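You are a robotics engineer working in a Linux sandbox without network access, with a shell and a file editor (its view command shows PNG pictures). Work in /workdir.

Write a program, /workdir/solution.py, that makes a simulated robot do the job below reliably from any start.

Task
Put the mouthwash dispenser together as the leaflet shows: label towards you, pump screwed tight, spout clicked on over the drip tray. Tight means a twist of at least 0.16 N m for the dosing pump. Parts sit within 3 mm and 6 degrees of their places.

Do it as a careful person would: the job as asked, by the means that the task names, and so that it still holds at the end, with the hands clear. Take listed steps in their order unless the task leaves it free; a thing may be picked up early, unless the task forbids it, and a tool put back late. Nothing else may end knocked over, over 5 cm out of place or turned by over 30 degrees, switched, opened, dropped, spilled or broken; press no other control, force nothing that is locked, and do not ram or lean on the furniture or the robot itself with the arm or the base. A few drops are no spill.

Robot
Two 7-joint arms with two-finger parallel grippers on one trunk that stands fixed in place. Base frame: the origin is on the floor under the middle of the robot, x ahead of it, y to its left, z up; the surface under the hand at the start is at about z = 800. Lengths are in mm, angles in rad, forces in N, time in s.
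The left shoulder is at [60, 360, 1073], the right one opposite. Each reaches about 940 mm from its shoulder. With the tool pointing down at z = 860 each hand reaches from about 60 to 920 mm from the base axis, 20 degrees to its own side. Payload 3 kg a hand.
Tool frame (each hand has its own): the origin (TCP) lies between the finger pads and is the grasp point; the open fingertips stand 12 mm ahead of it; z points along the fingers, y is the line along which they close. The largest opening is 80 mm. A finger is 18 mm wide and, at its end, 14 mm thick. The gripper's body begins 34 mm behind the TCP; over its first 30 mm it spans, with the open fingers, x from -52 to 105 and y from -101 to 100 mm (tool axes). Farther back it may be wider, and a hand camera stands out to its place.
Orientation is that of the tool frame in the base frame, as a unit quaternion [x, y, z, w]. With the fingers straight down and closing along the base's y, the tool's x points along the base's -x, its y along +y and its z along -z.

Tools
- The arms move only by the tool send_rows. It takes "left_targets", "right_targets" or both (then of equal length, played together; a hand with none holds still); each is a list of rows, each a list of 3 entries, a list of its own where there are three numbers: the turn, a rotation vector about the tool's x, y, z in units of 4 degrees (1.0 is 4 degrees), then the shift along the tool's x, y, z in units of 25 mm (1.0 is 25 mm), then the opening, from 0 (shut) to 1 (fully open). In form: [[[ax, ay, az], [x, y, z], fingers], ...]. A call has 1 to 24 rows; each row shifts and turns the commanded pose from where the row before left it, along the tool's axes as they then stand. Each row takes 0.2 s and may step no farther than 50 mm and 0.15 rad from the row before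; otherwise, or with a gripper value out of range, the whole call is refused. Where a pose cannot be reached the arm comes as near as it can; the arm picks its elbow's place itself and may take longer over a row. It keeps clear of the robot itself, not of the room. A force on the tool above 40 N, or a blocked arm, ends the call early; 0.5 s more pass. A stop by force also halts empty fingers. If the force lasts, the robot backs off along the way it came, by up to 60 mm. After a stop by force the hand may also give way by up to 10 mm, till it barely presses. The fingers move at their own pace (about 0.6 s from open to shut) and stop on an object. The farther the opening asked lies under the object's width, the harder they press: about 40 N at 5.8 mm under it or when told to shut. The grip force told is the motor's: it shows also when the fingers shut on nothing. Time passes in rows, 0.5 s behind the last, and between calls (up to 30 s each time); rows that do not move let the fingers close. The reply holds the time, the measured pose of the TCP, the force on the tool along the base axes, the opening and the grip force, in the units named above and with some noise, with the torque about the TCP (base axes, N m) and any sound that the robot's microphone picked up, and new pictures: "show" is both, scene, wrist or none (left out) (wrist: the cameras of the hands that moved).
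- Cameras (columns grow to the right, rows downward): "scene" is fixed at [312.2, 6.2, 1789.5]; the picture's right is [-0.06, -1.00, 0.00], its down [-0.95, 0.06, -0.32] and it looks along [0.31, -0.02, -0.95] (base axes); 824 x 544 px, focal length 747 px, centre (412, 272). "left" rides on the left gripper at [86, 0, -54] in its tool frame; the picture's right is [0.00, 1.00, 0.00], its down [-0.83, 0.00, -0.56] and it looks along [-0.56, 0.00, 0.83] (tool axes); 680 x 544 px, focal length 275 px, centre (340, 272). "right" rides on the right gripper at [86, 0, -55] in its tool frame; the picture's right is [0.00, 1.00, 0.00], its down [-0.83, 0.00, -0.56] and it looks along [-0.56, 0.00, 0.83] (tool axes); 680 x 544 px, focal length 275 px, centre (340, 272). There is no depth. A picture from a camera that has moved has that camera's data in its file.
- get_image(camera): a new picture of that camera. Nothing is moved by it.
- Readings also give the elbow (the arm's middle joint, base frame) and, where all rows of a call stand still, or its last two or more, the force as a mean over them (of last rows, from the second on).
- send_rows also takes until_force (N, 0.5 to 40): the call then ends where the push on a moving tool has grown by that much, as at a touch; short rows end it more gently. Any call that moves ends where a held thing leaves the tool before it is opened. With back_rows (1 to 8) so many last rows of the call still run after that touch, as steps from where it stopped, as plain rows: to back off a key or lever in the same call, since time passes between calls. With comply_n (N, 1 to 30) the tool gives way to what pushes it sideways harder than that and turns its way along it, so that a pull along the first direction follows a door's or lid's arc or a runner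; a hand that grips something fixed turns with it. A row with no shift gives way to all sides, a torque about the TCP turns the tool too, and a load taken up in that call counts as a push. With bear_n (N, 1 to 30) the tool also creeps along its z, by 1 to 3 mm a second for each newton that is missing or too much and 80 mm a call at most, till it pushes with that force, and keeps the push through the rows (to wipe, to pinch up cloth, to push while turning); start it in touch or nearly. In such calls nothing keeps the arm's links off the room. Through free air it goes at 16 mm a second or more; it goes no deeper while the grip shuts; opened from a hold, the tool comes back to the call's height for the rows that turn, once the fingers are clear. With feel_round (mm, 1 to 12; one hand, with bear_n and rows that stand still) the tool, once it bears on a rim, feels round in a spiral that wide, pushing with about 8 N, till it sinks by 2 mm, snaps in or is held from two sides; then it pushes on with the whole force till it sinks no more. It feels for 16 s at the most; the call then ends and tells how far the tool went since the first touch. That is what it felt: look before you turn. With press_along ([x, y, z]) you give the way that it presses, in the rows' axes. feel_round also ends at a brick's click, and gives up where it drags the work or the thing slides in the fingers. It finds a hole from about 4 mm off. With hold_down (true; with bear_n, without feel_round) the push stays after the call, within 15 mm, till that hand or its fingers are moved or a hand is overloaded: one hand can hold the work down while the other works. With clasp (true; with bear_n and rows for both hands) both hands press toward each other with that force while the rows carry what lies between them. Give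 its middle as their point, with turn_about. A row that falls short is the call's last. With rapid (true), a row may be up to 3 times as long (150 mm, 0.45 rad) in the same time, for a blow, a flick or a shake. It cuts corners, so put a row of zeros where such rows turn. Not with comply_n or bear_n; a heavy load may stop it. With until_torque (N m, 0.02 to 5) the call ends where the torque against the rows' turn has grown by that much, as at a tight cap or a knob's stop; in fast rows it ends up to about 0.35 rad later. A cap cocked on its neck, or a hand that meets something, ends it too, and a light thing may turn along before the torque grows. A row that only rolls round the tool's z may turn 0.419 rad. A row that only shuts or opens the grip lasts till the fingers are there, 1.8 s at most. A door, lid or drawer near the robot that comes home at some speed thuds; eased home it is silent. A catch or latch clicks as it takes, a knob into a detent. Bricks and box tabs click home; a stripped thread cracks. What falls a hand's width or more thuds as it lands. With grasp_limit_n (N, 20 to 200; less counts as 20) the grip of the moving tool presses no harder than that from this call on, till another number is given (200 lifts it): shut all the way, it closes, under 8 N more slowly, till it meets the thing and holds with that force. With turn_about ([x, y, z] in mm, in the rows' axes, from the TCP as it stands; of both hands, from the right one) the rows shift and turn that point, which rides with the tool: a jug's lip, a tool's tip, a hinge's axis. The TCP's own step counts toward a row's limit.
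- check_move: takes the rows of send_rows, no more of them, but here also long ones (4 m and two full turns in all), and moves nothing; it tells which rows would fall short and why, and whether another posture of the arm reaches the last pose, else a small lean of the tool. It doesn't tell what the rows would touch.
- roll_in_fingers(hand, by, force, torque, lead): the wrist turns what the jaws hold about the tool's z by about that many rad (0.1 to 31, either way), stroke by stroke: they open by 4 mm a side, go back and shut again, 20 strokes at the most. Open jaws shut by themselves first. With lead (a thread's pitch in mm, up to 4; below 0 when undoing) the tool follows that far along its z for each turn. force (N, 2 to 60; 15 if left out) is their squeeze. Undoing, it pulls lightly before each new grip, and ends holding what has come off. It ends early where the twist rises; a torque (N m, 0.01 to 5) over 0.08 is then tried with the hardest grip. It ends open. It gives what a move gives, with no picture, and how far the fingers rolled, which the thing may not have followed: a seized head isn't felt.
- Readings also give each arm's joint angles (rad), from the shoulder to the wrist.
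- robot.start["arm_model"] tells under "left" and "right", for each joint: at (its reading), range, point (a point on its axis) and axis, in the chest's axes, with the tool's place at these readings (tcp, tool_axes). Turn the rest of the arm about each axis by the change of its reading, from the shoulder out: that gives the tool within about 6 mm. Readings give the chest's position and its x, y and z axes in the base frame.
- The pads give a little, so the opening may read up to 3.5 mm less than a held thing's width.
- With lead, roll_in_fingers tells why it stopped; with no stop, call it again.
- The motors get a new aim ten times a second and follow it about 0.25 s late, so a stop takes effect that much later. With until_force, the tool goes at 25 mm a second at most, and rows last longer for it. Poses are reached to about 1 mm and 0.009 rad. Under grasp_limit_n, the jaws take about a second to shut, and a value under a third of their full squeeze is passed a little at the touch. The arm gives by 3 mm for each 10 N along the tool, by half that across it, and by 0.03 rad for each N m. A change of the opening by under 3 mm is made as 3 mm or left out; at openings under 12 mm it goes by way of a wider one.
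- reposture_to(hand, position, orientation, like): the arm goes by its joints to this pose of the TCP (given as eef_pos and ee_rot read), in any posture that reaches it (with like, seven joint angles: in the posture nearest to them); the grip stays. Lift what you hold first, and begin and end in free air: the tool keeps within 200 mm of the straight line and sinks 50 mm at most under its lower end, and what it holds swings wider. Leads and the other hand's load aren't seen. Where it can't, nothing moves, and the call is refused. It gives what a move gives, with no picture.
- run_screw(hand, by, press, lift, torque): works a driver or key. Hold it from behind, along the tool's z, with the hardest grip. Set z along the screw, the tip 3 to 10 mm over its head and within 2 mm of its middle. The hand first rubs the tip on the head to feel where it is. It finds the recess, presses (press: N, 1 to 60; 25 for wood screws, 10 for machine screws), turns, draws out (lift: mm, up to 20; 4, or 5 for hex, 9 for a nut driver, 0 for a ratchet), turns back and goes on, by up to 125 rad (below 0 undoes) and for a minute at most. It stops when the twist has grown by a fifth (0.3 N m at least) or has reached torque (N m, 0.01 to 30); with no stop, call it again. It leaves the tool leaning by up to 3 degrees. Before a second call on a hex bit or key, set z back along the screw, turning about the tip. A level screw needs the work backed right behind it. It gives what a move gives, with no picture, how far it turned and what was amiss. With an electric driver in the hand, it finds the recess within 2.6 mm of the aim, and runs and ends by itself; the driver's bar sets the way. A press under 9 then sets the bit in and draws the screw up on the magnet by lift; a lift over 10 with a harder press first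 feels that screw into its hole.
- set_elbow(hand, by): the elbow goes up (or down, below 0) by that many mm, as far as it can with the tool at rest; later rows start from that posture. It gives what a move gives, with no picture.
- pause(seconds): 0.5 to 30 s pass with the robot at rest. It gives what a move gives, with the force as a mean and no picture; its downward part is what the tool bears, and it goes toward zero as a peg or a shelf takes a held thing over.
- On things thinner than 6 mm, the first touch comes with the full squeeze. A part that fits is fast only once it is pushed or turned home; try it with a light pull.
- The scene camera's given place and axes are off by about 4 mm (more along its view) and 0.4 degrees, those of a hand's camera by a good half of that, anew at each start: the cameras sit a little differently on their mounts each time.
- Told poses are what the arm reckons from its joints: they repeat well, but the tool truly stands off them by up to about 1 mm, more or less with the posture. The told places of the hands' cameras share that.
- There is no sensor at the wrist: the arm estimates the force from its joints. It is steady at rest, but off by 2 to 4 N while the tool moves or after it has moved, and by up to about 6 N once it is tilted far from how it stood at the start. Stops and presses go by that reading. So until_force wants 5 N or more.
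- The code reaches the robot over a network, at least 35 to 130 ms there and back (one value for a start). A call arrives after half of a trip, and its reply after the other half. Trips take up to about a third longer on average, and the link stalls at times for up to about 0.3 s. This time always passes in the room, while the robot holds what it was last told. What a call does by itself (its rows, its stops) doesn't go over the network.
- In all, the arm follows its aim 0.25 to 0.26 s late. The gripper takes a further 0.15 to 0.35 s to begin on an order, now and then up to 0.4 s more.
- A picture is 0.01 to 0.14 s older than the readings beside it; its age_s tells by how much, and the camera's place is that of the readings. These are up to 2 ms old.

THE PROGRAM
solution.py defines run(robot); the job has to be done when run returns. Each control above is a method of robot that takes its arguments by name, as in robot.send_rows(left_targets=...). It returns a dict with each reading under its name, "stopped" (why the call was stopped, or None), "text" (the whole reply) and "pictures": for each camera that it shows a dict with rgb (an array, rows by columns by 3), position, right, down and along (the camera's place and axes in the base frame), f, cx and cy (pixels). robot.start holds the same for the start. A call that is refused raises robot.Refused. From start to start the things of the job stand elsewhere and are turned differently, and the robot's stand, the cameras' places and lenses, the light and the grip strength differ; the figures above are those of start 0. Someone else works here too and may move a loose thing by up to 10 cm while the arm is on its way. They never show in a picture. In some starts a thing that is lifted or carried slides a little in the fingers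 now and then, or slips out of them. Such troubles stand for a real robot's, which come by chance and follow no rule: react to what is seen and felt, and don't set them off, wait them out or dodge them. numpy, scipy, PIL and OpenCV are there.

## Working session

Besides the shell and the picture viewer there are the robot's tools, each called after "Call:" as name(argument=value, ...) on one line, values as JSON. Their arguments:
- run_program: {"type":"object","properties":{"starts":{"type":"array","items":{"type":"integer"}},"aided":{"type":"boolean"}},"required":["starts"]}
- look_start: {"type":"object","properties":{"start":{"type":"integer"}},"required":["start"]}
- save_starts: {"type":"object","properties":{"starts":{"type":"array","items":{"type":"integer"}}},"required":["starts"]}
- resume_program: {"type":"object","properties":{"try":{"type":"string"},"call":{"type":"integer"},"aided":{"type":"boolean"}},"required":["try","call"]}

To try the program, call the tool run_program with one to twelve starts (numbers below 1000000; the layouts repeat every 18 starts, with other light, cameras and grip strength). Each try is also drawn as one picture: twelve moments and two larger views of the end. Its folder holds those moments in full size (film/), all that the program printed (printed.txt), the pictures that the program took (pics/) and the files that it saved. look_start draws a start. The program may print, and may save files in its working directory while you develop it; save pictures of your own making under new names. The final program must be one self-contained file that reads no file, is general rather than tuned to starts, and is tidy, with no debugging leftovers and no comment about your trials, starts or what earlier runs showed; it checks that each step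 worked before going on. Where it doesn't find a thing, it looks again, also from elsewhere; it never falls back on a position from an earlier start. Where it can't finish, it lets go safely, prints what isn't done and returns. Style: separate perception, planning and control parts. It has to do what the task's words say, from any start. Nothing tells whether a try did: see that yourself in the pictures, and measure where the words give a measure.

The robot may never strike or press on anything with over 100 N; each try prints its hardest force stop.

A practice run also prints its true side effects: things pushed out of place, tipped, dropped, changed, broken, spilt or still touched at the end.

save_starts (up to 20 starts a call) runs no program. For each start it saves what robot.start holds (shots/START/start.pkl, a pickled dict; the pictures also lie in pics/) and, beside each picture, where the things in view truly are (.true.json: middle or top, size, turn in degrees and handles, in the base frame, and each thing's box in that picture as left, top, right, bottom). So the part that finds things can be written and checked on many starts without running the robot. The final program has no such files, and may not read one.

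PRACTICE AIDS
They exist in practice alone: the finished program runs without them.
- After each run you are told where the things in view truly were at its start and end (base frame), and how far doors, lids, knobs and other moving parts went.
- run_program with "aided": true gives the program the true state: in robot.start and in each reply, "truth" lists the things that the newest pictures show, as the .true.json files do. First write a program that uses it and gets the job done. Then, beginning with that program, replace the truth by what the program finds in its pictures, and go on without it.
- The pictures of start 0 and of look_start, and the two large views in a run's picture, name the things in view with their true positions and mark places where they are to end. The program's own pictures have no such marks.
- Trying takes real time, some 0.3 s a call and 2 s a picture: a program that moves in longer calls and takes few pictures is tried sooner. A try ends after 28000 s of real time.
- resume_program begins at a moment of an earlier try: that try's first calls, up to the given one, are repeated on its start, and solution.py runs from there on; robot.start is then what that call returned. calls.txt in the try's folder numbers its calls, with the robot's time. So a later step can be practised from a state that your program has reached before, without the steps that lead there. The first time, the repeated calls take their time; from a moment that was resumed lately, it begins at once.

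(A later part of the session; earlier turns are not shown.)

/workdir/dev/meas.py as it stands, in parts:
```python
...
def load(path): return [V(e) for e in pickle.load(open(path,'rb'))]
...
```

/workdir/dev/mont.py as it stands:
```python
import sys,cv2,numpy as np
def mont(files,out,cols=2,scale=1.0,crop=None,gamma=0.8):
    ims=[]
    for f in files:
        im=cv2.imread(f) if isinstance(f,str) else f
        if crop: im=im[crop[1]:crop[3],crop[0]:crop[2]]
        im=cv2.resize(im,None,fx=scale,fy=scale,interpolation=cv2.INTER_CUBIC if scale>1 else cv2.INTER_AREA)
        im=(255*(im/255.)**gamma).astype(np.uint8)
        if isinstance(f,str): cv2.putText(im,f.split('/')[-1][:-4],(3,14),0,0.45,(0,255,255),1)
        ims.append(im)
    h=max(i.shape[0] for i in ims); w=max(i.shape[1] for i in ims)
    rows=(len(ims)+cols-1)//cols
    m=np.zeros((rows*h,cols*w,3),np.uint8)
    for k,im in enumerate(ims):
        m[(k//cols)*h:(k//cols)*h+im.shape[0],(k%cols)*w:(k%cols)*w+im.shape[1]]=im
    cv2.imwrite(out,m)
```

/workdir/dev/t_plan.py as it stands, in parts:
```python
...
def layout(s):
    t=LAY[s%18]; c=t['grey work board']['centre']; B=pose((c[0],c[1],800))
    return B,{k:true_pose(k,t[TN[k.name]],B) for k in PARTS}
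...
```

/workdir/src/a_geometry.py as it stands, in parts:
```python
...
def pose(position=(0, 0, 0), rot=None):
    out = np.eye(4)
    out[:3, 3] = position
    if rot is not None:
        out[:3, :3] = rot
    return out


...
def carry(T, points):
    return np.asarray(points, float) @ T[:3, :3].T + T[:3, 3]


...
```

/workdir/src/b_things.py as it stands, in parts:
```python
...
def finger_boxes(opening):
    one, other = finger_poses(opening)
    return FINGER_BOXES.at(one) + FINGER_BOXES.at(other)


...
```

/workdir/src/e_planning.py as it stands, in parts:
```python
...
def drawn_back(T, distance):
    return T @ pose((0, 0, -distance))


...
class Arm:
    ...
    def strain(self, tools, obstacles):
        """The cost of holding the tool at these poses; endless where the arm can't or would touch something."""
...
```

```bash
cd /workdir && cat src/e_planning.py dev/lib.py dev/t_plan.py dev/t_stand.py dev/base0.py
```

```text
# ======================================================================================
# Planning: reach, grips, destinations and routes
# ======================================================================================

DOWN = np.diag([-1.0, 1.0, -1.0])
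ROW_SHIFT, ROW_TURN = 32.0, 0.14
JAW_ROOM = 14.0           # how much wider than a thing the jaws stand on their way to it
MOST_LEAN = 66 * DEG
REGRIP_COST = 9.0


def pointing_down(position, yaw=0.0, lean=0.0):
    """A tool pose; a positive lean turns the fingers towards the camera's side."""
    return pose(position, turn(Z * yaw) @ turn(Y * lean) @ DOWN)


def drawn_back(T, distance):
    return T @ pose((0, 0, -distance))


def heading(T):
    """The turn of a tool about the vertical, whatever its lean."""
    return np.arctan2(-T[..., 1, 0] - T[..., 0, 1], T[..., 1, 1] - T[..., 0, 0])


class Arm:
    """An arm's kinematics, from the robot's own model of it."""

    def __init__(self, hand, start):
        model = start["arm_model"][hand]
        chest = pose(start["chest position"], np.array(start["chest axes"], float).T)
        self.hand, self.side = hand, 1 if hand == "left" else -1
        self.at, self.limits = np.array(model["at"], float), np.array(model["range"], float)
        self.limits[3, 0] = 0.65  # an elbow straighter than this is at full stretch
        self.points, self.axes = carry(chest, model["point"]), unit(model["axis"]) @ chest[:3, :3].T
        self.tool = chest @ pose(model["tcp"], Rotation.from_matrix(np.array(model["tool_axes"]).T).as_matrix())
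        self.home = pointing_down((self.points[0, 0] + 330, self.points[0, 1] * 1.1, 1100), -self.side * 30 * DEG)

    def forward(self, angles):
        """Tool poses, joint points and joint axes for rows of joint angles."""
        T, points, axes = np.tile(np.eye(4), (len(angles), 1, 1)), [], []
        for point, axis, change in zip(self.points, self.axes, (angles - self.at).T):
            points.append(T[:, :3, :3] @ point + T[:, :3, 3])
            axes.append(T[:, :3, :3] @ axis)
            joint = np.tile(np.eye(4), (len(angles), 1, 1))
            joint[:, :3, :3] = Rotation.from_rotvec(change[:, None] * axis).as_matrix()
            joint[:, :3, 3] = point - joint[:, :3, :3] @ point
            T = T @ joint
        return T @ self.tool, np.stack(points, 1), np.stack(axes, 1)

    def bearing(self, T):
        offset = T[..., :2, 3] - self.points[0, :2]
        return np.arctan2(offset[..., 1], offset[..., 0])

    def plain_heading(self, T, last_joint):
        """The heading, in whole turns, that a tool pointing straight down at this place would have."""
        return (heading(self.tool) + self.bearing(T) - self.bearing(self.tool)
                + np.sign(self.axes[6, 2]) * (last_joint - self.at[6]))

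    def winding(self, T, last_joint):
        """The tool's heading counted in whole turns, as the last joint makes it."""
        plain = self.plain_heading(T, last_joint)
        return plain + wrap(heading(T) - plain)

    def solve(self, tools):
        """Joint angles with the elbow up for tool poses, and which of these poses they reach."""
        angles = np.tile([0, 0.3, 0, 1.8, 0, 1.0, self.limits[6].mean()], (len(tools), 1))
        angles[:, 0] = np.sign(self.axes[0, 2]) * self.bearing(tools)
        angles[:, 6] += np.sign(self.axes[6, 2]) * wrap(heading(tools) - self.plain_heading(tools, angles[:, 6]))
        for _ in range(22):
            reached, points, axes = self.forward(angles)
            miss = np.c_[(tools[:, :3, 3] - reached[:, :3, 3]) / 400,
                         turn_vector(tools[:, :3, :3] @ reached[:, :3, :3].transpose(0, 2, 1))]
            rates = np.concatenate([np.cross(axes, reached[:, None, :3, 3] - points) / 400, axes], 2)
            drift = np.zeros_like(angles)
            drift[:, 2] = -0.5 * angles[:, 2]
            spread = rates.transpose(0, 2, 1)
            step = drift + (rates @ np.linalg.solve(spread @ rates + 1e-3 * np.eye(6),
                                                    miss[..., None] - spread @ drift[..., None]))[..., 0]
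            step *= np.minimum(1, 0.4 / (np.abs(step).max(1, keepdims=True) + 1e-9))
            angles = np.clip(angles + step, *self.limits.T)
        return angles, np.abs(miss).max(1) < 0.005

    def strain(self, tools, obstacles):
        """The cost of holding the tool at these poses; endless where the arm can't or would touch something."""
        if not len(tools):
            return np.zeros(0)
        angles, reached = self.solve(tools)
        room = np.minimum(angles - self.limits[:, 0], self.limits[:, 1] - angles)
        _, points, axes = self.forward(angles)
        wrist, forearm, across = points[:, 5], points[:, 3] - points[:, 5], axes[:, 5]
        centres = np.stack([wrist + share * forearm + side * across
                            for share, side in ((0, 0), (0, 75), (0, -75), (0.3, 55), (0.3, -55), (0.6, 0))], 1)
        links = Boxes(centres, np.tile(np.eye(3), (*centres.shape[:2], 1, 1)), np.full((6, 3), 52.0))
        fine = reached & (room.min(1) > 0.1) & (links.gap(obstacles) > 8)
        return np.where(fine, np.sum((np.maximum(0.4 - room, 0) / 0.2) ** 2, 1), np.inf)


@dataclass(eq=False)
class Grip:
    tool: np.ndarray      # the tool's pose in the thing's frame
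    width: float
    cost: float = 0.0

    @property
    def opening(self):
        return min(self.width + JAW_ROOM, FULL_OPENING)


def fingertip_depth(lean):
    return 12 * np.cos(lean) + 9 * abs(np.sin(lean))


def make_grips():
    def fan(yaws, leans):
        return [(yaw * DEG, sign * lean * DEG) for yaw in yaws for lean in leans for sign in (1, -1)[:1 + (lean > 0)]]

    square = range(0, 360, 90)
    tray = [Grip(pointing_down((0, 0, 8 + fingertip_depth(lean)), yaw, lean), 55.5)
            for yaw, lean in fan(square, (0, 15, 30, 45))]
    tray += [Grip(pointing_down((*turn(Z * yaw)[:2, 1] * side * 26.4, 8 + fingertip_depth(lean)), yaw, lean), 3, 4)
             for yaw, lean in fan(square, (0, 20)) for side in (1, -1)]
    grate = [Grip(pointing_down((20.9, 0, 8.8 + fingertip_depth(lean)), yaw, lean), 2.6, abs(lean))
             for yaw, lean in fan((90, 270), (0, 12, 24, 36))]
    bottle = [Grip(pointing_down((0, 0, 84 - 24 * (lean / (90 * DEG)) ** 2), yaw, lean), 51.5)
              for yaw, lean in fan(square, (0, 15, 30, 45, 60, 75, 90))]
    bottle += [Grip(pointing_down((0, 0, 98 + fingertip_depth(lean)), yaw, lean), 26.5, 2)
               for yaw, lean in fan(range(0, 360, 30), (0, 20))]
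    pump = [Grip(drawn_back(pointing_down((0, 0, 96.5), (half_turn + roll) * DEG, sign * slant * DEG), back), 35.4,
                 abs(roll) / 10 + (sign > 0) * 0.5 + (back - 2) / 4)
            for half_turn, sign in ((0, -1), (180, 1)) for slant in range(30, 111, 10)
            for roll, back in ((0, 2), (0, 6), (12, 6), (-12, 6))]
    spout = [Grip(pointing_down((0, 0, 5 + fingertip_depth(lean)), yaw, lean), 29.5, abs(np.sin(yaw)) * 2 + abs(lean))
             for yaw, lean in fan([a + b for a in (0, 180) for b in (-34, -17, 0, 17, 34)], (0, 15, 30))]
    return {TRAY: tray, GRATE: grate, BOTTLE: bottle, PUMP: pump, SPOUT: spout}


GRIPS = make_grips()


def visit_cost(arm, tools, openings, obstacles):
    """The cost of bringing the open hand to each of these poses and away again; endless where it can't be."""
    lean = np.arccos(np.clip(-tools[:, 2, 2], -1, 1))
    cost = np.where(lean < MOST_LEAN, (lean / (32 * DEG)) ** 2, np.inf)
    for back in (0, 12, 25, 45, 70):
        for opening in np.unique(openings):
            k = np.flatnonzero(np.isfinite(cost) & (openings == opening))
            there = drawn_back(tools[k], back)
            body = HAND_BOXES.at(there).gap(obstacles)
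            fingers = finger_boxes(opening).at(there).gap(obstacles)
            crowding = (np.maximum(14 - body, 0) / 6) ** 2 + (np.maximum(4 - fingers, 0) / 2.5) ** 2
            cost[k] += np.where((body > 3.5) & (fingers > 0.9), crowding / (1 + back / 10), np.inf)
    for back in (0, 70):
        k = np.flatnonzero(np.isfinite(cost))
        cost[k] += arm.strain(drawn_back(tools[k], back), obstacles) / (1 + back / 70)
    return cost


def cost_table(arm, places, grips, obstacles):
    """The cost of each grip (columns) on a thing at each place (rows)."""
    if not len(places) or not grips:
        return np.full((len(places), len(grips)), np.inf)
    tools = np.array(places)[:, None] @ np.array([grip.tool for grip in grips])
    openings = np.tile([grip.opening for grip in grips], len(places))
    return visit_cost(arm, tools.reshape(-1, 4, 4), openings, obstacles).reshape(len(places), len(grips))


@dataclass
class Transfer:
    arm: Arm
    grip: Grip
    goal: np.ndarray
    seating: bool         # whether the goal is the seat, or a place to take a new grip at
    cost: float


def transfers(kind, holds, seats, spare_places, arms, obstacles):
    """Ways to get a thing onto its seat, the cheapest first; some begin by setting it down for a new grip.

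    holds lists the (arm, grip, cost) with which the thing can be taken; spare_places() gives free places.
    """
    def onward(places, extra, seating):
        found = []
        for arm in arms:
            own = [(grip, cost) for holder, grip, cost in holds if holder is arm]
            table = cost_table(arm, places, [grip for grip, _ in own], obstacles) + np.reshape(extra, (-1, 1))
            for (grip, cost), column in zip(own, table.T):
                found += [Transfer(arm, grip, places[k], seating, cost + column[k])
                          for k in np.argsort(column)[:3] if np.isfinite(column[k])]
        return found

    options = onward(seats, np.zeros(len(seats)), True)
    if min((option.cost for option in options), default=np.inf) > REGRIP_COST:
        places, grips = spare_places(), GRIPS[kind]
        own_cost = np.tile([grip.cost for grip in grips], len(arms))
        at_places = np.hstack([cost_table(arm, places, grips, obstacles) for arm in arms])
        held = np.hstack([cost_table(arm, seats, grips, obstacles) for arm in arms]).min(0)
        for _ in range(2):
            to_go = (at_places + own_cost + held).min(1) + REGRIP_COST
            held = np.minimum(held, (at_places + to_go[:, None]).min(0, initial=np.inf))
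        options += onward(places, to_go, False)
    return sorted(options, key=lambda option: option.cost)


def holds_on(kind, T, arms, obstacles):
    """The (arm, grip, cost) with which a thing can be taken where it lies."""
    grips = GRIPS[kind]
    return [(arm, grip, cost + grip.cost) for arm in arms
            for grip, cost in zip(grips, cost_table(arm, [T], grips, obstacles)[0]) if np.isfinite(cost)]


def sweep(A, B, winding_change, shift=ROW_SHIFT):
    """Poses one row apart from A (left out) to B, the heading changing by the given angle."""
    def lean_of(T):
        return turn_vector(turn_between(-Z, T[:3, 2]))

    lean, lean_change = lean_of(A), lean_of(B) - lean_of(A)
    angle = np.linalg.norm(lean_change) + abs(winding_change)
    count = int(max(np.linalg.norm(B[:3, 3] - A[:3, 3]) / shift, angle / ROW_TURN)) + 1
    return [pose(A[:3, 3] + share * (B[:3, 3] - A[:3, 3]),
                 turn(lean + share * lean_change) @ turn(Z * (heading(A) + share * winding_change)) @ DOWN)
            for share in np.arange(1, count + 1) / count]


def route(arm, start, last_joint, goal, boxes, obstacles):
    """The shortest clear way of a few simple kinds, as legs of poses one row apart; None if there is none."""
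    goal_angles, _ = arm.solve(goal[None])
    change = arm.winding(goal, goal_angles[0, 6]) - arm.winding(start, last_joint)
    top = max(start[2, 3], goal[2, 3])
    ways = [[start, goal]]
    for rise, near, far in itertools.product((0, 25, 50, 90, 140), (0, 70, 150), (0, 70, 150)):
        ways.append([start, shifted(start, (-near, 0, top + rise - start[2, 3])),
                     shifted(goal, (-far, 0, top + rise - goal[2, 3])), goal])
    ends = boxes.at(np.array([start, goal])).gap(obstacles)
    for way in sorted(ways, key=lambda way: sum(apart(a, b)[0] for a, b in zip(way, way[1:]))):
        turns = [change] if len(way) == 2 else [0, change, 0]
        legs = [sweep(a, b, angle) for a, b, angle in zip(way, way[1:], turns)
                if apart(a, b)[0] > 0.01 or abs(angle) > 0 or len(way) == 2]
        poses = [start, *itertools.chain(*legs)]
        dense = np.array([blend(a, b, share) for a, b in zip(poses, poses[1:]) for share in (1 / 3, 2 / 3, 1)])
        wanted = np.minimum.reduce([np.full(len(dense), 16.0)] + [
            gap - 1 + 0.05 * np.linalg.norm(dense[:, :3, 3] - T[:3, 3], axis=1) for gap, T in zip(ends, (start, goal))])
        if (boxes.at(dense).gap(obstacles) >= wanted).all() and np.isfinite(arm.strain(dense[8::6], obstacles)).all():
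            return legs
    return None
import sys,glob,pickle,time,os
sys.path.insert(0,'/workdir/dev')
for _f in sorted(glob.glob('/workdir/src/[a-z]_*.py')): exec(compile(open(_f).read(),_f,'exec'))
from mont import mont
np.set_printoptions(precision=1,suppress=True,linewidth=200)
LAY=pickle.load(open('/workdir/dev/layouts.pkl','rb'))
TN={'tray':'drip tray','grate':'drip grate','bottle':'square mouthwash bottle','pump':'dosing pump','spout':'pump spout','stand':'dispenser stand','board':'grey work board'}
def start_views(s):
    d=pickle.load(open(f'/workdir/shots/{s}/start.pkl','rb')); out=[]
    for h in ('left','right'):
        tool=pose(d[h+'_eef_pos'],Rotation.from_quat(d[h+'_ee_rot']).as_matrix())
        out.append(View(d['pictures'][h],tool[:3,3],80,Lens(inverse(tool)@camera_pose(d['pictures'][h]))))
    return out
def draw(v,pairs,size=500,pad=15,covers=(),text='',full=False):
    uv=np.vstack([v.edges(sh,T,covers).pixels for sh,T in pairs]); H,W=v.rgb.shape[:2]
    if len(uv)==0 or full: lo,hi=np.array([0,0]),np.array([W,H])
    else: lo=np.clip(uv.min(0)-pad,0,(W-20,H-20)).astype(int); hi=np.clip(uv.max(0)+pad,lo+10,(W,H)).astype(int)
    scale=size/max(hi-lo)
    im=cv2.resize(np.ascontiguousarray(v.rgb[lo[1]:hi[1],lo[0]:hi[0],::-1]),None,fx=scale,fy=scale,interpolation=cv2.INTER_CUBIC)
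    im=(255*(im/255.)**.7).astype(np.uint8).copy()
    for q in (uv-lo+.5)*scale-.5:
        cv2.circle(im,(int(q[0]*16),int(q[1]*16)),12,(0,0,255),-1,cv2.LINE_AA,4)
    cv2.putText(im,text,(3,14),0,.45,(0,255,255),1)
    return im
exec(open('/workdir/dev/lib.py').read())
from scipy.optimize import linprog
def floor_at(B,p):
    q=carry(inverse(B),p); h=np.where((abs(q[...,:2])<BOARD_HALF).all(-1),9.,0.)
    for lo,hi in RAILS: h=np.where(((q[...,:2]>lo[:2])&(q[...,:2]<hi[:2])).all(-1),16.,h)
    return h+800
def true_pose(kind,t,B):
    c=np.array(t['centre'],float); yaw=t['yaw']*DEG; tl=t['tilt']*DEG
    if kind is PUMP: R=turn(Z*(yaw+np.pi))@turn(Y*tl)
    elif kind is SPOUT: R=turn(Z*yaw)@turn(Y*tl)
    else:
        R0=turn(Z*(yaw+np.pi/2)); best=None
        for a in np.arange(0,360,10)*DEG:
            R=turn(np.array([np.cos(a),np.sin(a),0])*tl)@R0; T=pose(c-R@kind.shape.middle,R)
            P=carry(T,kind.shape.points); pen=np.maximum(floor_at(B,P)-P[:,2],0).max()+.3*abs(P[:,2].min()-t['foot_top_z'][0])
            if best is None or pen<best[0]: best=(pen,R)
        R=best[1]
    return pose(c-R@kind.shape.middle,R)
def layout(s):
    t=LAY[s%18]; c=t['grey work board']['centre']; B=pose((c[0],c[1],800))
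    return B,{k:true_pose(k,t[TN[k.name]],B) for k in PARTS}
if __name__=='__main__':
  d=pickle.load(open('/workdir/shots/0/start.pkl','rb')); arms=[Arm(h,d) for h in ('left','right')]
  for s in range(18):
    B,P=layout(s); P[STAND]=B@STAND_ON_BOARD; line=[]
    for kind in PARTS:
        t0=time.time()
        obs=(SURROUNDINGS+BOARD.boxes).at(B)
        for k,T in P.items():
            if k is not kind: obs=obs+k.boxes.at(T)
        base,off=SEATS[kind]; S=pose(carry(P[base],off))
        seats={TRAY:[S@upright((0,0,0),a*np.pi/2) for a in range(4)],PUMP:[S@upright((0,0,6),a*DEG) for a in range(0,360,20)],SPOUT:[S@upright((0,0,0),-np.pi/2)]}.get(kind,[S])
        def spare():
            return [resting(kind,turn(Z*a*DEG)@kind.rests[0],B[:3,3]+(-215,y,0),800) for y in (-100,100) for a in range(0,360,30)]
        holds=holds_on(kind,P[kind],arms,obs)
        o=transfers(kind,holds,seats,spare,arms,obs)
        if o:
            b=o[0]; T=P[kind]@b.grip.tool; G=b.goal@b.grip.tool
            line.append(f"{kind.name} {len(holds)} {b.arm.hand[0]} {'' if b.seating else 'STAGE '}c{b.cost:.1f} l{np.degrees(np.arccos(-T[2,2])):.0f}/{np.degrees(np.arccos(-G[2,2]+0*1e-9) if G[2,2]>-1 else 0):.0f} w{b.grip.width:.0f} {time.time()-t0:.1f}s")
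        else: line.append(f"{kind.name} {len(holds)} NONE")
        P[kind]=seats[0]
    print(s,' | '.join(line))
exec(open('/workdir/dev/lib.py').read())
def find_board(views):
    ground = level_grid((700, 0), (450, 650), 5.0, 809)
    flats, seen = np.array([from_above(view, BOARD.colour, ground) for view in views]).transpose(1, 0, 2, 3)
    mosaic = (np.sum(flats * seen, 0) + 0.02) / (np.sum(seen, 0) + 0.04)
    response, yaws = likeness(BOARD, mosaic, 5.0, np.arange(-60, 61, 4) * DEG)
    guesses = []
    for cell in peaks(response, ground, 2):
        poses = [upright((*ground[cell][:2], 800), yaws[cell] + a * DEG) for a in range(-4, 5)]
        guesses += search(BOARD.shape, poses, grid(25, 5), views, grain=3, count=1)
    return best_fit(BOARD, guesses, views, (10, 10, 3, 0.003, 0.003, 0.05))
for s in range(36):
    t0=time.time()
    vs=start_views(s); tr=np.array(LAY[s%18]['dispenser stand']['centre'])
    B,sc=find_board(vs)
    t1=time.time()
    S=B@STAND_ON_BOARD
    g=search(STAND.shape,[S@upright((0,0,0),a*DEG) for a in (-6,0,6)],grid(16,4),vs,grain=2,count=1)
    T,sc2=best_fit(STAND,g,vs,(10,10,3,.01,.01,.1))
    print(s,'%.2f'%sc,B[:3,3]-tr-(40,0,-30),round(yaw_of(B)/DEG,1),'%.2f'%sc2,T[:3,3]-tr+(0,0,21),round(yaw_of(T)/DEG,1),'%.1f %.1f'%(t1-t0,time.time()-t1))
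import numpy as np, pickle, time
from scipy.spatial.transform import Rotation as Rot
DOWN=np.array([[-1.,0,0],[0,1,0],[0,0,-1]])
def Rz(a): return Rot.from_rotvec([0,0,a]).as_matrix()
def Ry(a): return Rot.from_rotvec([0,a,0]).as_matrix()
def Rx(a): return Rot.from_rotvec([a,0,0]).as_matrix()
rad=np.radians
class Bot:
    def __init__(s,robot):
        s.r=robot; s.st=dict(robot.start); s.grip={'left':1.,'right':1.}; s.log=[]; s.truth={}
        s.upd(robot.start)
    def upd(s,rep,tag=''):
        s.st.update(rep); s.last=rep
        for t in rep.get('truth') or []:
            if isinstance(t,dict): s.truth[t['name']]=t
        if rep.get('pictures'):
            for c,p in rep['pictures'].items():
                s.log.append(dict(tag=tag,cam=c,pic=p,st={k:v for k,v in s.st.items() if k not in('pictures','text','arm_model')}))
        return rep
    def pose(s,h):
        return np.array(s.st[h+'_eef_pos'],float), Rot.from_quat(s.st[h+'_ee_rot']).as_matrix()
    def rows(s,h,way,grip=None,step=40,astep=0.14,n0=1):
        p,R=s.pose(h); out=[]
        g=s.grip[h] if grip is None else grip
        for p1,R1 in way:
            p1=np.array(p1,float)
            rv=Rot.from_matrix(R.T@R1).as_rotvec()
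            n=int(max(n0,np.ceil(np.linalg.norm(p1-p)/step),np.ceil(np.linalg.norm(rv)/astep)))
            for i in range(n):
                Ri=R@Rot.from_rotvec(rv*i/n).as_matrix()
                out.append([(rv/n/rad(4)).tolist(),(Ri.T@(p1-p)/n/25).tolist(),g])
            p,R=p1,R1
        return out
    def move(s,h,way,grip=None,step=40,astep=.14,hold=1,**kw):
        rows=s.rows(h,way,grip,step,astep)
        if grip is not None: s.grip[h]=grip
        rows+=[[[0,0,0],[0,0,0],s.grip[h]]]*hold
        for i in range(0,len(rows),24):
            rep=s.upd(s.r.send_rows(**{h+'_targets':rows[i:i+24]},**kw))
            if rep['stopped']: print('STOPPED',rep['stopped']); break
        p,R=s.pose(h)
        print('move',h,np.round(way[-1][0],1),'err',np.round(p-way[-1][0],1),np.round(np.degrees(Rot.from_matrix(R@way[-1][1].T).as_rotvec()),2),'F',s.st[h+'_ft_force'],'w',s.st[h+'_gripper_width'],'q',s.st[h+'_joint angles'])
        return rep
    def still(s,h,g=None,n=1,**kw):
        if g is not None: s.grip[h]=g
        return s.upd(s.r.send_rows(**{h+'_targets':[[[0,0,0],[0,0,0],s.grip[h]]]*n},**kw))
    def snap(s,c,tag=''):
        return s.upd(s.r.get_image(camera=c),tag)
    def save(s,name='log.pkl'):
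        pickle.dump(s.log,open(name,'wb'))
```

View /workdir/start0/pics/000_scene.png

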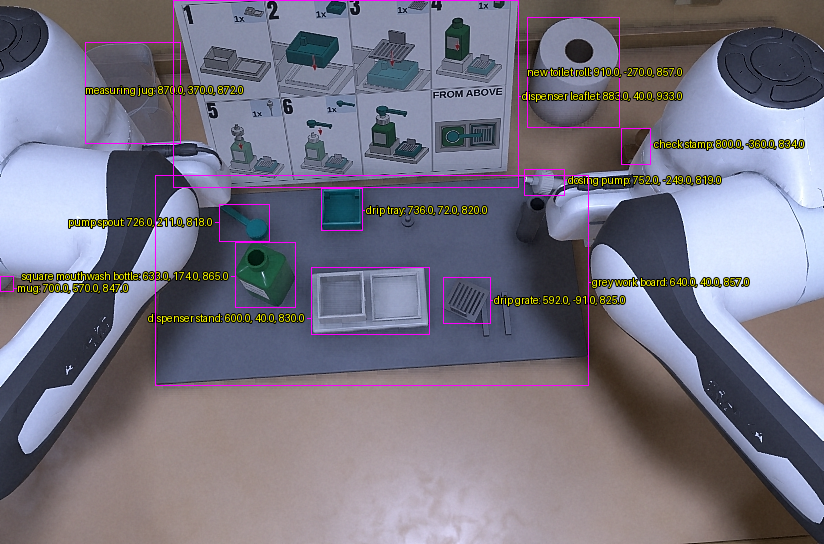

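```bash
cd /workdir && export OMP_NUM_THREADS=1 && python dev/t_plan.py; python - <<'E'
import pickle
L=pickle.load(open('dev/layouts.pkl','rb'))
for s in range(18):
    t=L[s]; b=t['grey work board']['centre']
    print(s,'board',b)
    for n in ('drip tray','drip grate','square mouthwash bottle','dosing pump','pump spout'):
        x=t[n]; print('    ',n[-6:],[round(a-c) for a,c in zip(x['centre'],(b[0],b[1],800))],'yaw',x['yaw'],'tilt',x['tilt'],x['foot_top_z'],end=';')
    print()
E
```

```text
0 tray 17 l c0.6 l0/0 w56 0.1s | grate 13 l c0.9 l9/0 w3 0.1s | bottle 88 l c0.0 l0/0 w52 0.2s | pump 1 r STAGE c22.0 l37/32 w35 2.2s | spout 22 l c0.0 l7/0 w30 0.1s
1 tray 44 l c0.6 l0/0 w56 0.2s | grate 2 r c3.8 l12/12 w3 0.1s | bottle 109 l c0.0 l0/0 w52 0.2s | pump 0 NONE | spout 5 r c1.7 l10/15 w30 0.1s
2 tray 18 l c0.6 l0/0 w56 0.1s | grate 8 l c3.4 l0/0 w3 0.1s | bottle 55 r c0.0 l0/0 w52 0.2s | pump 0 NONE | spout 0 NONE
3 tray 41 l c0.8 l11/0 w56 0.2s | grate 18 l c0.8 l0/0 w3 0.1s | bottle 37 l c0.0 l0/0 w52 0.1s | pump 16 l c6.5 l23/60 w35 0.1s | spout 26 l c0.0 l7/0 w30 0.1s
4 tray 25 l c1.1 l8/15 w56 0.1s | grate 7 r c1.3 l11/12 w3 0.1s | bottle 57 l c0.4 l15/15 w52 0.2s | pump 21 r c6.2 l23/60 w35 0.1s | spout 15 l c1.3 l7/0 w30 0.1s
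5 tray 68 l c0.6 l0/0 w56 0.2s | grate 4 l c0.8 l0/0 w3 0.1s | bottle 47 l c0.0 l0/0 w52 0.1s | pump 12 r STAGE c15.3 l10/10 w35 2.3s | spout 0 NONE
6 tray 55 l c0.9 l3/15 w56 0.2s | grate 1 r c3.5 l12/12 w3 0.0s | bottle 97 l c0.0 l0/0 w52 0.2s | pump 8 r STAGE c15.9 l23/23 w35 2.2s | spout 0 NONE
7 tray 66 r c0.6 l0/0 w56 0.2s | grate 16 r c1.4 l14/12 w3 0.1s | bottle 15 l c1.8 l30/30 w52 0.1s | pump 0 NONE | spout 23 r c0.0 l7/0 w30 0.1s
8 tray 27 l c0.6 l0/0 w56 0.1s | grate 10 l c2.9 l23/24 w3 0.1s | bottle 57 l c0.0 l0/0 w52 0.2s | pump 45 r c4.8 l30/50 w35 0.2s | spout 0 NONE
9 tray 72 l c0.9 l15/0 w56 0.2s | grate 11 l c2.5 l24/12 w3 0.1s | bottle 54 l c0.0 l0/0 w52 0.2s | pump 62 l c3.1 l40/40 w35 0.4s | spout 35 l c0.0 l7/0 w30 0.1s
10 tray 4 l c1.3 l0/0 w56 0.1s | grate 20 r c1.0 l14/0 w3 0.1s | bottle 21 l c0.4 l15/15 w52 0.1s | pump 45 r c4.0 l50/40 w35 0.3s | spout 7 r c5.4 l21/15 w30 0.1s
11 tray 58 l c0.8 l13/0 w56 0.2s | grate 2 r c2.0 l12/12 w3 0.0s | bottle 105 l c0.0 l0/0 w52 0.2s | pump 0 NONE | spout 11 r c1.5 l22/15 w30 0.1s
12 tray 5 l c2.9 l0/0 w56 0.1s | grate 0 NONE | bottle 92 l c0.0 l0/0 w52 0.2s | pump 39 r c3.5 l45/40 w35 0.2s | spout 73 l c0.0 l7/0 w30 0.2s
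13 tray 28 l c0.8 l12/0 w56 0.1s | grate 11 l c0.8 l0/0 w3 0.1s | bottle 73 l c0.0 l0/0 w52 0.2s | pump 0 NONE | spout 6 r c3.1 l24/30 w30 0.1s
14 tray 9 l c2.3 l0/0 w56 0.1s | grate 2 r c2.0 l12/12 w3 0.1s | bottle 58 l c0.0 l0/0 w52 0.2s | pump 0 NONE | spout 0 NONE
15 tray 7 l c4.6 l0/0 w3 0.1s | grate 14 r c3.5 l24/24 w3 0.1s | bottle 35 r c0.4 l15/15 w52 0.1s | pump 0 NONE | spout 2 r c4.4 l21/15 w30 0.1s
16 tray 31 r c2.4 l30/30 w56 0.1s | grate 4 r c1.6 l20/12 w3 0.1s | bottle 49 l c4.0 l15/15 w52 0.1s | pump 38 r c4.5 l29/60 w35 0.1s | spout 6 r c4.8 l23/30 w30 0.1s
17 tray 73 l c0.8 l11/0 w56 0.2s | grate 14 l c0.8 l0/0 w3 0.1s | bottle 56 l c0.0 l0/0 w52 0.1s | pump 20 l STAGE c12.1 l0/0 w35 2.5s | spout 1 l c4.3 l36/30 w30 0.0s
0 board [640.0, 40.0, 857.0]
     p tray [96, 32, 20] yaw 88.0 tilt 0 [809.0, 831.0];      grate [-48, -131, 25] yaw 58.0 tilt 9 [809.0, 841.0];     bottle [-7, 134, 65] yaw -119.0 tilt 0 [809.0, 922.0];     g pump [112, -289, 19] yaw -96.0 tilt 75 [785.0, 852.0];      spout [86, 171, 18] yaw 50.0 tilt 7 [802.0, 834.0];
1 board [640.0, -110.0, 857.0]
     p tray [27, 234, 20] yaw -80.0 tilt 0 [809.0, 831.0];      grate [100, -145, 20] yaw 80.0 tilt 0 [809.0, 831.0];     bottle [-83, 122, 65] yaw 168.0 tilt 0 [809.0, 922.0];     g pump [-117, -197, 17] yaw -110.0 tilt 89 [792.0, 842.0];      spout [70, 66, 18] yaw -157.0 tilt 7 [802.0, 834.0];
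2 board [740.0, -10.0, 857.0]
     p tray [39, 218, 20] yaw -75.0 tilt 0 [809.0, 831.0];      grate [15, 122, 20] yaw 91.0 tilt 0 [809.0, 831.0];     bottle [4, -142, 65] yaw -91.0 tilt 0 [809.0, 922.0];     g pump [47, -258, 22] yaw -22.0 tilt 80 [794.0, 849.0];      spout [101, -226, 18] yaw -90.0 tilt 7 [802.0, 834.0];
3 board [740.0, 90.0, 857.0]
     p tray [-146, 246, 18] yaw -140.0 tilt 11 [800.0, 836.0];      grate [-122, 47, 20] yaw 178.0 tilt 0 [809.0, 831.0];     bottle [55, 94, 65] yaw 49.0 tilt 0 [809.0, 922.0];     g pump [-120, -96, 22] yaw -96.0 tilt 80 [794.0, 849.0];      spout [57, 221, 18] yaw 41.0 tilt 7 [802.0, 834.0];
4 board [740.0, -60.0, 857.0]
     p tray [-47, 296, 19] yaw 146.0 tilt 12 [800.0, 838.0];      grate [-67, -207, 25] yaw 27.0 tilt 9 [809.0, 841.0];     bottle [43, 107, 65] yaw -95.0 tilt 0 [809.0, 922.0];     g pump [-120, -116, 22] yaw -97.0 tilt 80 [794.0, 849.0];      spout [-74, 152, 18] yaw 173.0 tilt 7 [802.0, 834.0];
5 board [690.0, -60.0, 857.0]
     p tray [-119, 196, 20] yaw 108.0 tilt 0 [809.0, 831.0];      grate [-9, 139, 20] yaw 65.0 tilt 0 [809.0, 831.0];     bottle [49, 225, 65] yaw 75.0 tilt 0 [809.0, 922.0];     g pump [-19, -114, 22] yaw 177.0 tilt 80 [794.0, 849.0];      spout [-129, -91, 12] yaw -60.0 tilt 2 [800.0, 825.0];
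6 board [590.0, -60.0, 857.0]
     p tray [-139, 14, 19] yaw -91.0 tilt 18 [800.0, 839.0];      grate [100, -146, 20] yaw 77.0 tilt 0 [809.0, 831.0];     bottle [68, 97, 65] yaw -32.0 tilt 0 [809.0, 922.0];     g pump [-25, -256, 22] yaw 174.0 tilt 80 [794.0, 849.0];      spout [91, -246, 18] yaw 127.0 tilt 7 [802.0, 834.0];
7 board [740.0, -60.0, 857.0]
     p tray [-104, 215, 20] yaw -176.0 tilt 0 [809.0, 831.0];      grate [-111, -164, 26] yaw 69.0 tilt 13 [808.0, 844.0];     bottle [101, 81, 65] yaw 11.0 tilt 0 [809.0, 922.0];     g pump [2, -209, 22] yaw 93.0 tilt 80 [794.0, 849.0];      spout [-76, -254, 18] yaw -168.0 tilt 7 [802.0, 834.0];
8 board [740.0, -10.0, 857.0]
     p tray [-93, 139, 20] yaw -122.0 tilt 0 [809.0, 831.0];      grate [-42, -132, 25] yaw 15.0 tilt 10 [809.0, 841.0];     bottle [12, 130, 65] yaw -72.0 tilt 0 [809.0, 922.0];     g pump [-117, -138, 22] yaw 74.0 tilt 80 [794.0, 849.0];      spout [89, 106, 18] yaw 81.0 tilt 7 [802.0, 834.0];
9 board [690.0, 40.0, 857.0]
     p tray [-139, 155, 19] yaw -16.0 tilt 15 [800.0, 839.0];      grate [-54, -137, 25] yaw 94.0 tilt 12 [809.0, 841.0];     bottle [81, 41, 65] yaw 3.0 tilt 0 [809.0, 922.0];     g pump [-2, -248, 22] yaw -21.0 tilt 80 [794.0, 849.0];      spout [11, 169, 18] yaw -150.0 tilt 7 [802.0, 834.0];
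10 board [740.0, 90.0, 857.0]
     p tray [57, 174, 20] yaw 107.0 tilt 0 [809.0, 831.0];      grate [-141, -3, 19] yaw 65.0 tilt 14 [800.0, 837.0];     bottle [89, 73, 65] yaw 125.0 tilt 0 [809.0, 922.0];     g pump [-60, -257, 26] yaw 85.0 tilt 90 [809.0, 844.0];      spout [32, -128, 18] yaw 179.0 tilt 7 [802.0, 834.0];
11 board [690.0, -110.0, 857.0]
     p tray [-110, 295, 19] yaw 131.0 tilt 13 [800.0, 839.0];      grate [89, 96, 20] yaw 99.0 tilt 0 [809.0, 831.0];     bottle [-58, 127, 65] yaw -151.0 tilt 0 [809.0, 922.0];     g pump [111, 21, 26] yaw -137.0 tilt 90 [808.0, 844.0];      spout [-15, -170, 18] yaw 124.0 tilt 7 [802.0, 834.0];
12 board [590.0, -110.0, 857.0]
     p tray [80, 163, 20] yaw -71.0 tilt 0 [809.0, 831.0];      grate [93, -298, 18] yaw -79.0 tilt 16 [800.0, 836.0];     bottle [83, 66, 65] yaw 10.0 tilt 0 [809.0, 922.0];     g pump [-77, -205, 24] yaw 75.0 tilt 85 [802.0, 847.0];      spout [-18, 211, 18] yaw -166.0 tilt 7 [802.0, 834.0];
13 board [590.0, -110.0, 857.0]
     p tray [-39, 297, 19] yaw -146.0 tilt 12 [800.0, 838.0];      grate [51, 45, 20] yaw -173.0 tilt 0 [809.0, 831.0];     bottle [54, 225, 65] yaw -119.0 tilt 0 [809.0, 922.0];     g pump [-136, -12, 19] yaw 138.0 tilt 75 [785.0, 852.0];      spout [104, -151, 18] yaw -80.0 tilt 7 [802.0, 834.0];
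14 board [740.0, -10.0, 857.0]
     p tray [21, 186, 20] yaw -123.0 tilt 0 [809.0, 831.0];      grate [53, 26, 20] yaw 175.0 tilt 0 [809.0, 831.0];     bottle [-78, 270, 65] yaw 59.0 tilt 0 [809.0, 922.0];     g pump [63, -296, 19] yaw -136.0 tilt 75 [785.0, 852.0];      spout [66, -47, 18] yaw 14.0 tilt 7 [802.0, 834.0];
15 board [690.0, -10.0, 857.0]
     p tray [92, 124, 20] yaw 73.0 tilt 0 [809.0, 831.0];      grate [-112, -124, 20] yaw -86.0 tilt 0 [809.0, 831.0];     bottle [89, 14, 65] yaw 128.0 tilt 0 [809.0, 922.0];     g pump [120, -314, 13] yaw -68.0 tilt 80 [780.0, 846.0];      spout [-13, -247, 18] yaw -104.0 tilt 7 [802.0, 834.0];
16 board [790.0, -110.0, 857.0]
     p tray [-90, 280, 20] yaw -93.0 tilt 0 [809.0, 831.0];      grate [-41, -138, 26] yaw 50.0 tilt 10 [809.0, 843.0];     bottle [-1, 220, 65] yaw 83.0 tilt 0 [809.0, 922.0];     g pump [-120, -205, 17] yaw 7.0 tilt 89 [798.0, 836.0];      spout [17, -262, 18] yaw -44.0 tilt 7 [802.0, 834.0];
17 board [690.0, 90.0, 857.0]
     p tray [-145, 52, 18] yaw -33.0 tilt 11 [800.0, 837.0];      grate [-133, -125, 20] yaw -104.0 tilt 0 [809.0, 831.0];     bottle [-17, 229, 65] yaw 18.0 tilt 0 [809.0, 922.0];     g pump [50, 108, 22] yaw 156.0 tilt 80 [794.0, 849.0];      spout [103, -84, 18] yaw -105.0 tilt 7 [802.0, 834.0];
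```

```bash
cd /workdir && export OMP_NUM_THREADS=1 && cat > dev/t_why.py <<'E'
import sys
src=open('/workdir/dev/t_plan.py').read().split("if __name__")[0]; exec(src)
d=pickle.load(open('/workdir/shots/0/start.pkl','rb')); arms=[Arm(h,d) for h in ('left','right')]
def top(B,P,hi,extra=None,size=420):
    im=np.full((size,size,3),255,np.uint8); c=carry(P[hi],hi.shape.middle); sc=size/260
    def px(p): return np.round(np.c_[size/2-(p[:,1]-c[1])*sc,size/2-(p[:,0]-c[0])*sc]).astype(np.int32)
    def boxes(b,col):
        for ce,ax,h in zip(b.centres,b.axes,b.halves):
            cs=np.array([ce+ax@(h*np.array(s)) for s in itertools.product((1,-1),repeat=3)])
            cv2.polylines(im,[cv2.convexHull(px(cs))],True,col,1)
    boxes((SURROUNDINGS+BOARD.boxes).at(B),(150,150,150))
    for k,T in P.items(): boxes(k.boxes.at(T),(0,0,255) if k is hi else (200,0,0))
    if extra is not None: boxes(extra,(0,160,0))
    return im
cases=[(s,PUMP) for s in (0,1,2,7,11,13,14,15)]+[(s,SPOUT) for s in (2,5,6,8,14,17)]+[(12,GRATE),(6,GRATE)]
ims=[]
for s,kind in cases:
    B,P=layout(s); P[STAND]=B@STAND_ON_BOARD
    for k in PARTS:
        if k is kind: break
        base,off=SEATS[k]; P[k]=pose(carry(P[base],off))
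    obs=(SURROUNDINGS+BOARD.boxes).at(B)
    for k,T in P.items():
        if k is not kind: obs=obs+k.boxes.at(T)
    print(s,kind.name,'own gap %.1f'%kind.boxes.at(P[kind]).gap(obs)[0])
    g=GRIPS[kind]; tools=P[kind]@np.array([x.tool for x in g]); lean=np.degrees(np.arccos(-tools[:,2,2]))
    body=np.min([HAND_BOXES.at(drawn_back(tools,b)).gap(obs) for b in (0,12,25,45,70)],0)
    fing=np.min([finger_boxes(g[0].opening).at(drawn_back(tools,b)).gap(obs) for b in (0,12,25,45,70)],0)
    reach=np.min([a.strain(tools,obs) for a in arms],0)
    ok=lean<66
    print('   n',ok.sum(),'body ok',(ok&(body>3.5)).sum(),'fing ok',(ok&(fing>.9)).sum(),'reach ok',(ok&np.isfinite(reach)).sum())
    sc=np.where(ok&np.isfinite(reach),np.minimum(body-3.5,fing-.9),-99); k=np.argmax(sc)
    print('   best lean %.0f body %.1f fing %.1f'%(lean[k],body[k],fing[k]))
    im=top(B,P,kind,(HAND_BOXES+finger_boxes(g[0].opening)).at(tools[k]),400); cv2.putText(im,f'{s} {kind.name}',(3,14),0,.5,(0,0,0),1); ims.append(im)
cv2.imwrite('v/a.png',np.vstack([np.hstack(ims[i:i+4]) for i in range(0,16,4)]))
E
python dev/t_why.py
```

```text
0 pump own gap -0.2
   n 72 body ok 1 fing ok 60 reach ok 55
   best lean 37 body 5.5 fing 1.2
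1 pump own gap -9.0
   n 72 body ok 41 fing ok 0 reach ok 58
   best lean 39 body 14.0 fing -2.5
2 pump own gap -0.3
   n 72 body ok 4 fing ok 2 reach ok 65
   best lean 50 body 4.3 fing -1.0
7 pump own gap -0.3
   n 72 body ok 4 fing ok 0 reach ok 67
   best lean 0 body -0.0 fing -1.6
11 pump own gap -0.5
   n 72 body ok 2 fing ok 0 reach ok 7
   best lean 16 body -0.7 fing -2.7
13 pump own gap -0.2
   n 72 body ok 0 fing ok 16 reach ok 72
   best lean 37 body -8.3 fing 1.7
14 pump own gap -0.2
   n 72 body ok 0 fing ok 2 reach ok 21
   best lean 35 body -7.2 fing -3.2
15 pump own gap -8.7
   n 72 body ok 0 fing ok 10 reach ok 61
   best lean 10 body 0.4 fing 2.5
2 spout own gap 0.1
   n 50 body ok 0 fing ok 16 reach ok 27
   best lean 7 body -1.9 fing 3.0
5 spout own gap -2.4
   n 50 body ok 17 fing ok 0 reach ok 50
   best lean 13 body 13.9 fing -1.3
6 spout own gap 0.1
   n 50 body ok 0 fing ok 40 reach ok 46
   best lean 10 body 2.0 fing 4.5
8 spout own gap 0.1
   n 50 body ok 6 fing ok 50 reach ok 6
   best lean 22 body -2.0 fing 4.5
14 spout own gap 0.1
   n 50 body ok 19 fing ok 48 reach ok 14
   best lean 24 body -8.4 fing -0.0
17 spout own gap 0.1
   n 50 body ok 1 fing ok 14 reach ok 10
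   best lean 36 body 10.8 fing 3.7
12 grate own gap -0.5
   n 14 body ok 0 fing ok 14 reach ok 14
   best lean 9 body -5.0 fing 8.7
6 grate own gap 0.0
   n 14 body ok 2 fing ok 14 reach ok 11
   best lean 12 body 6.4 fing 8.8
```

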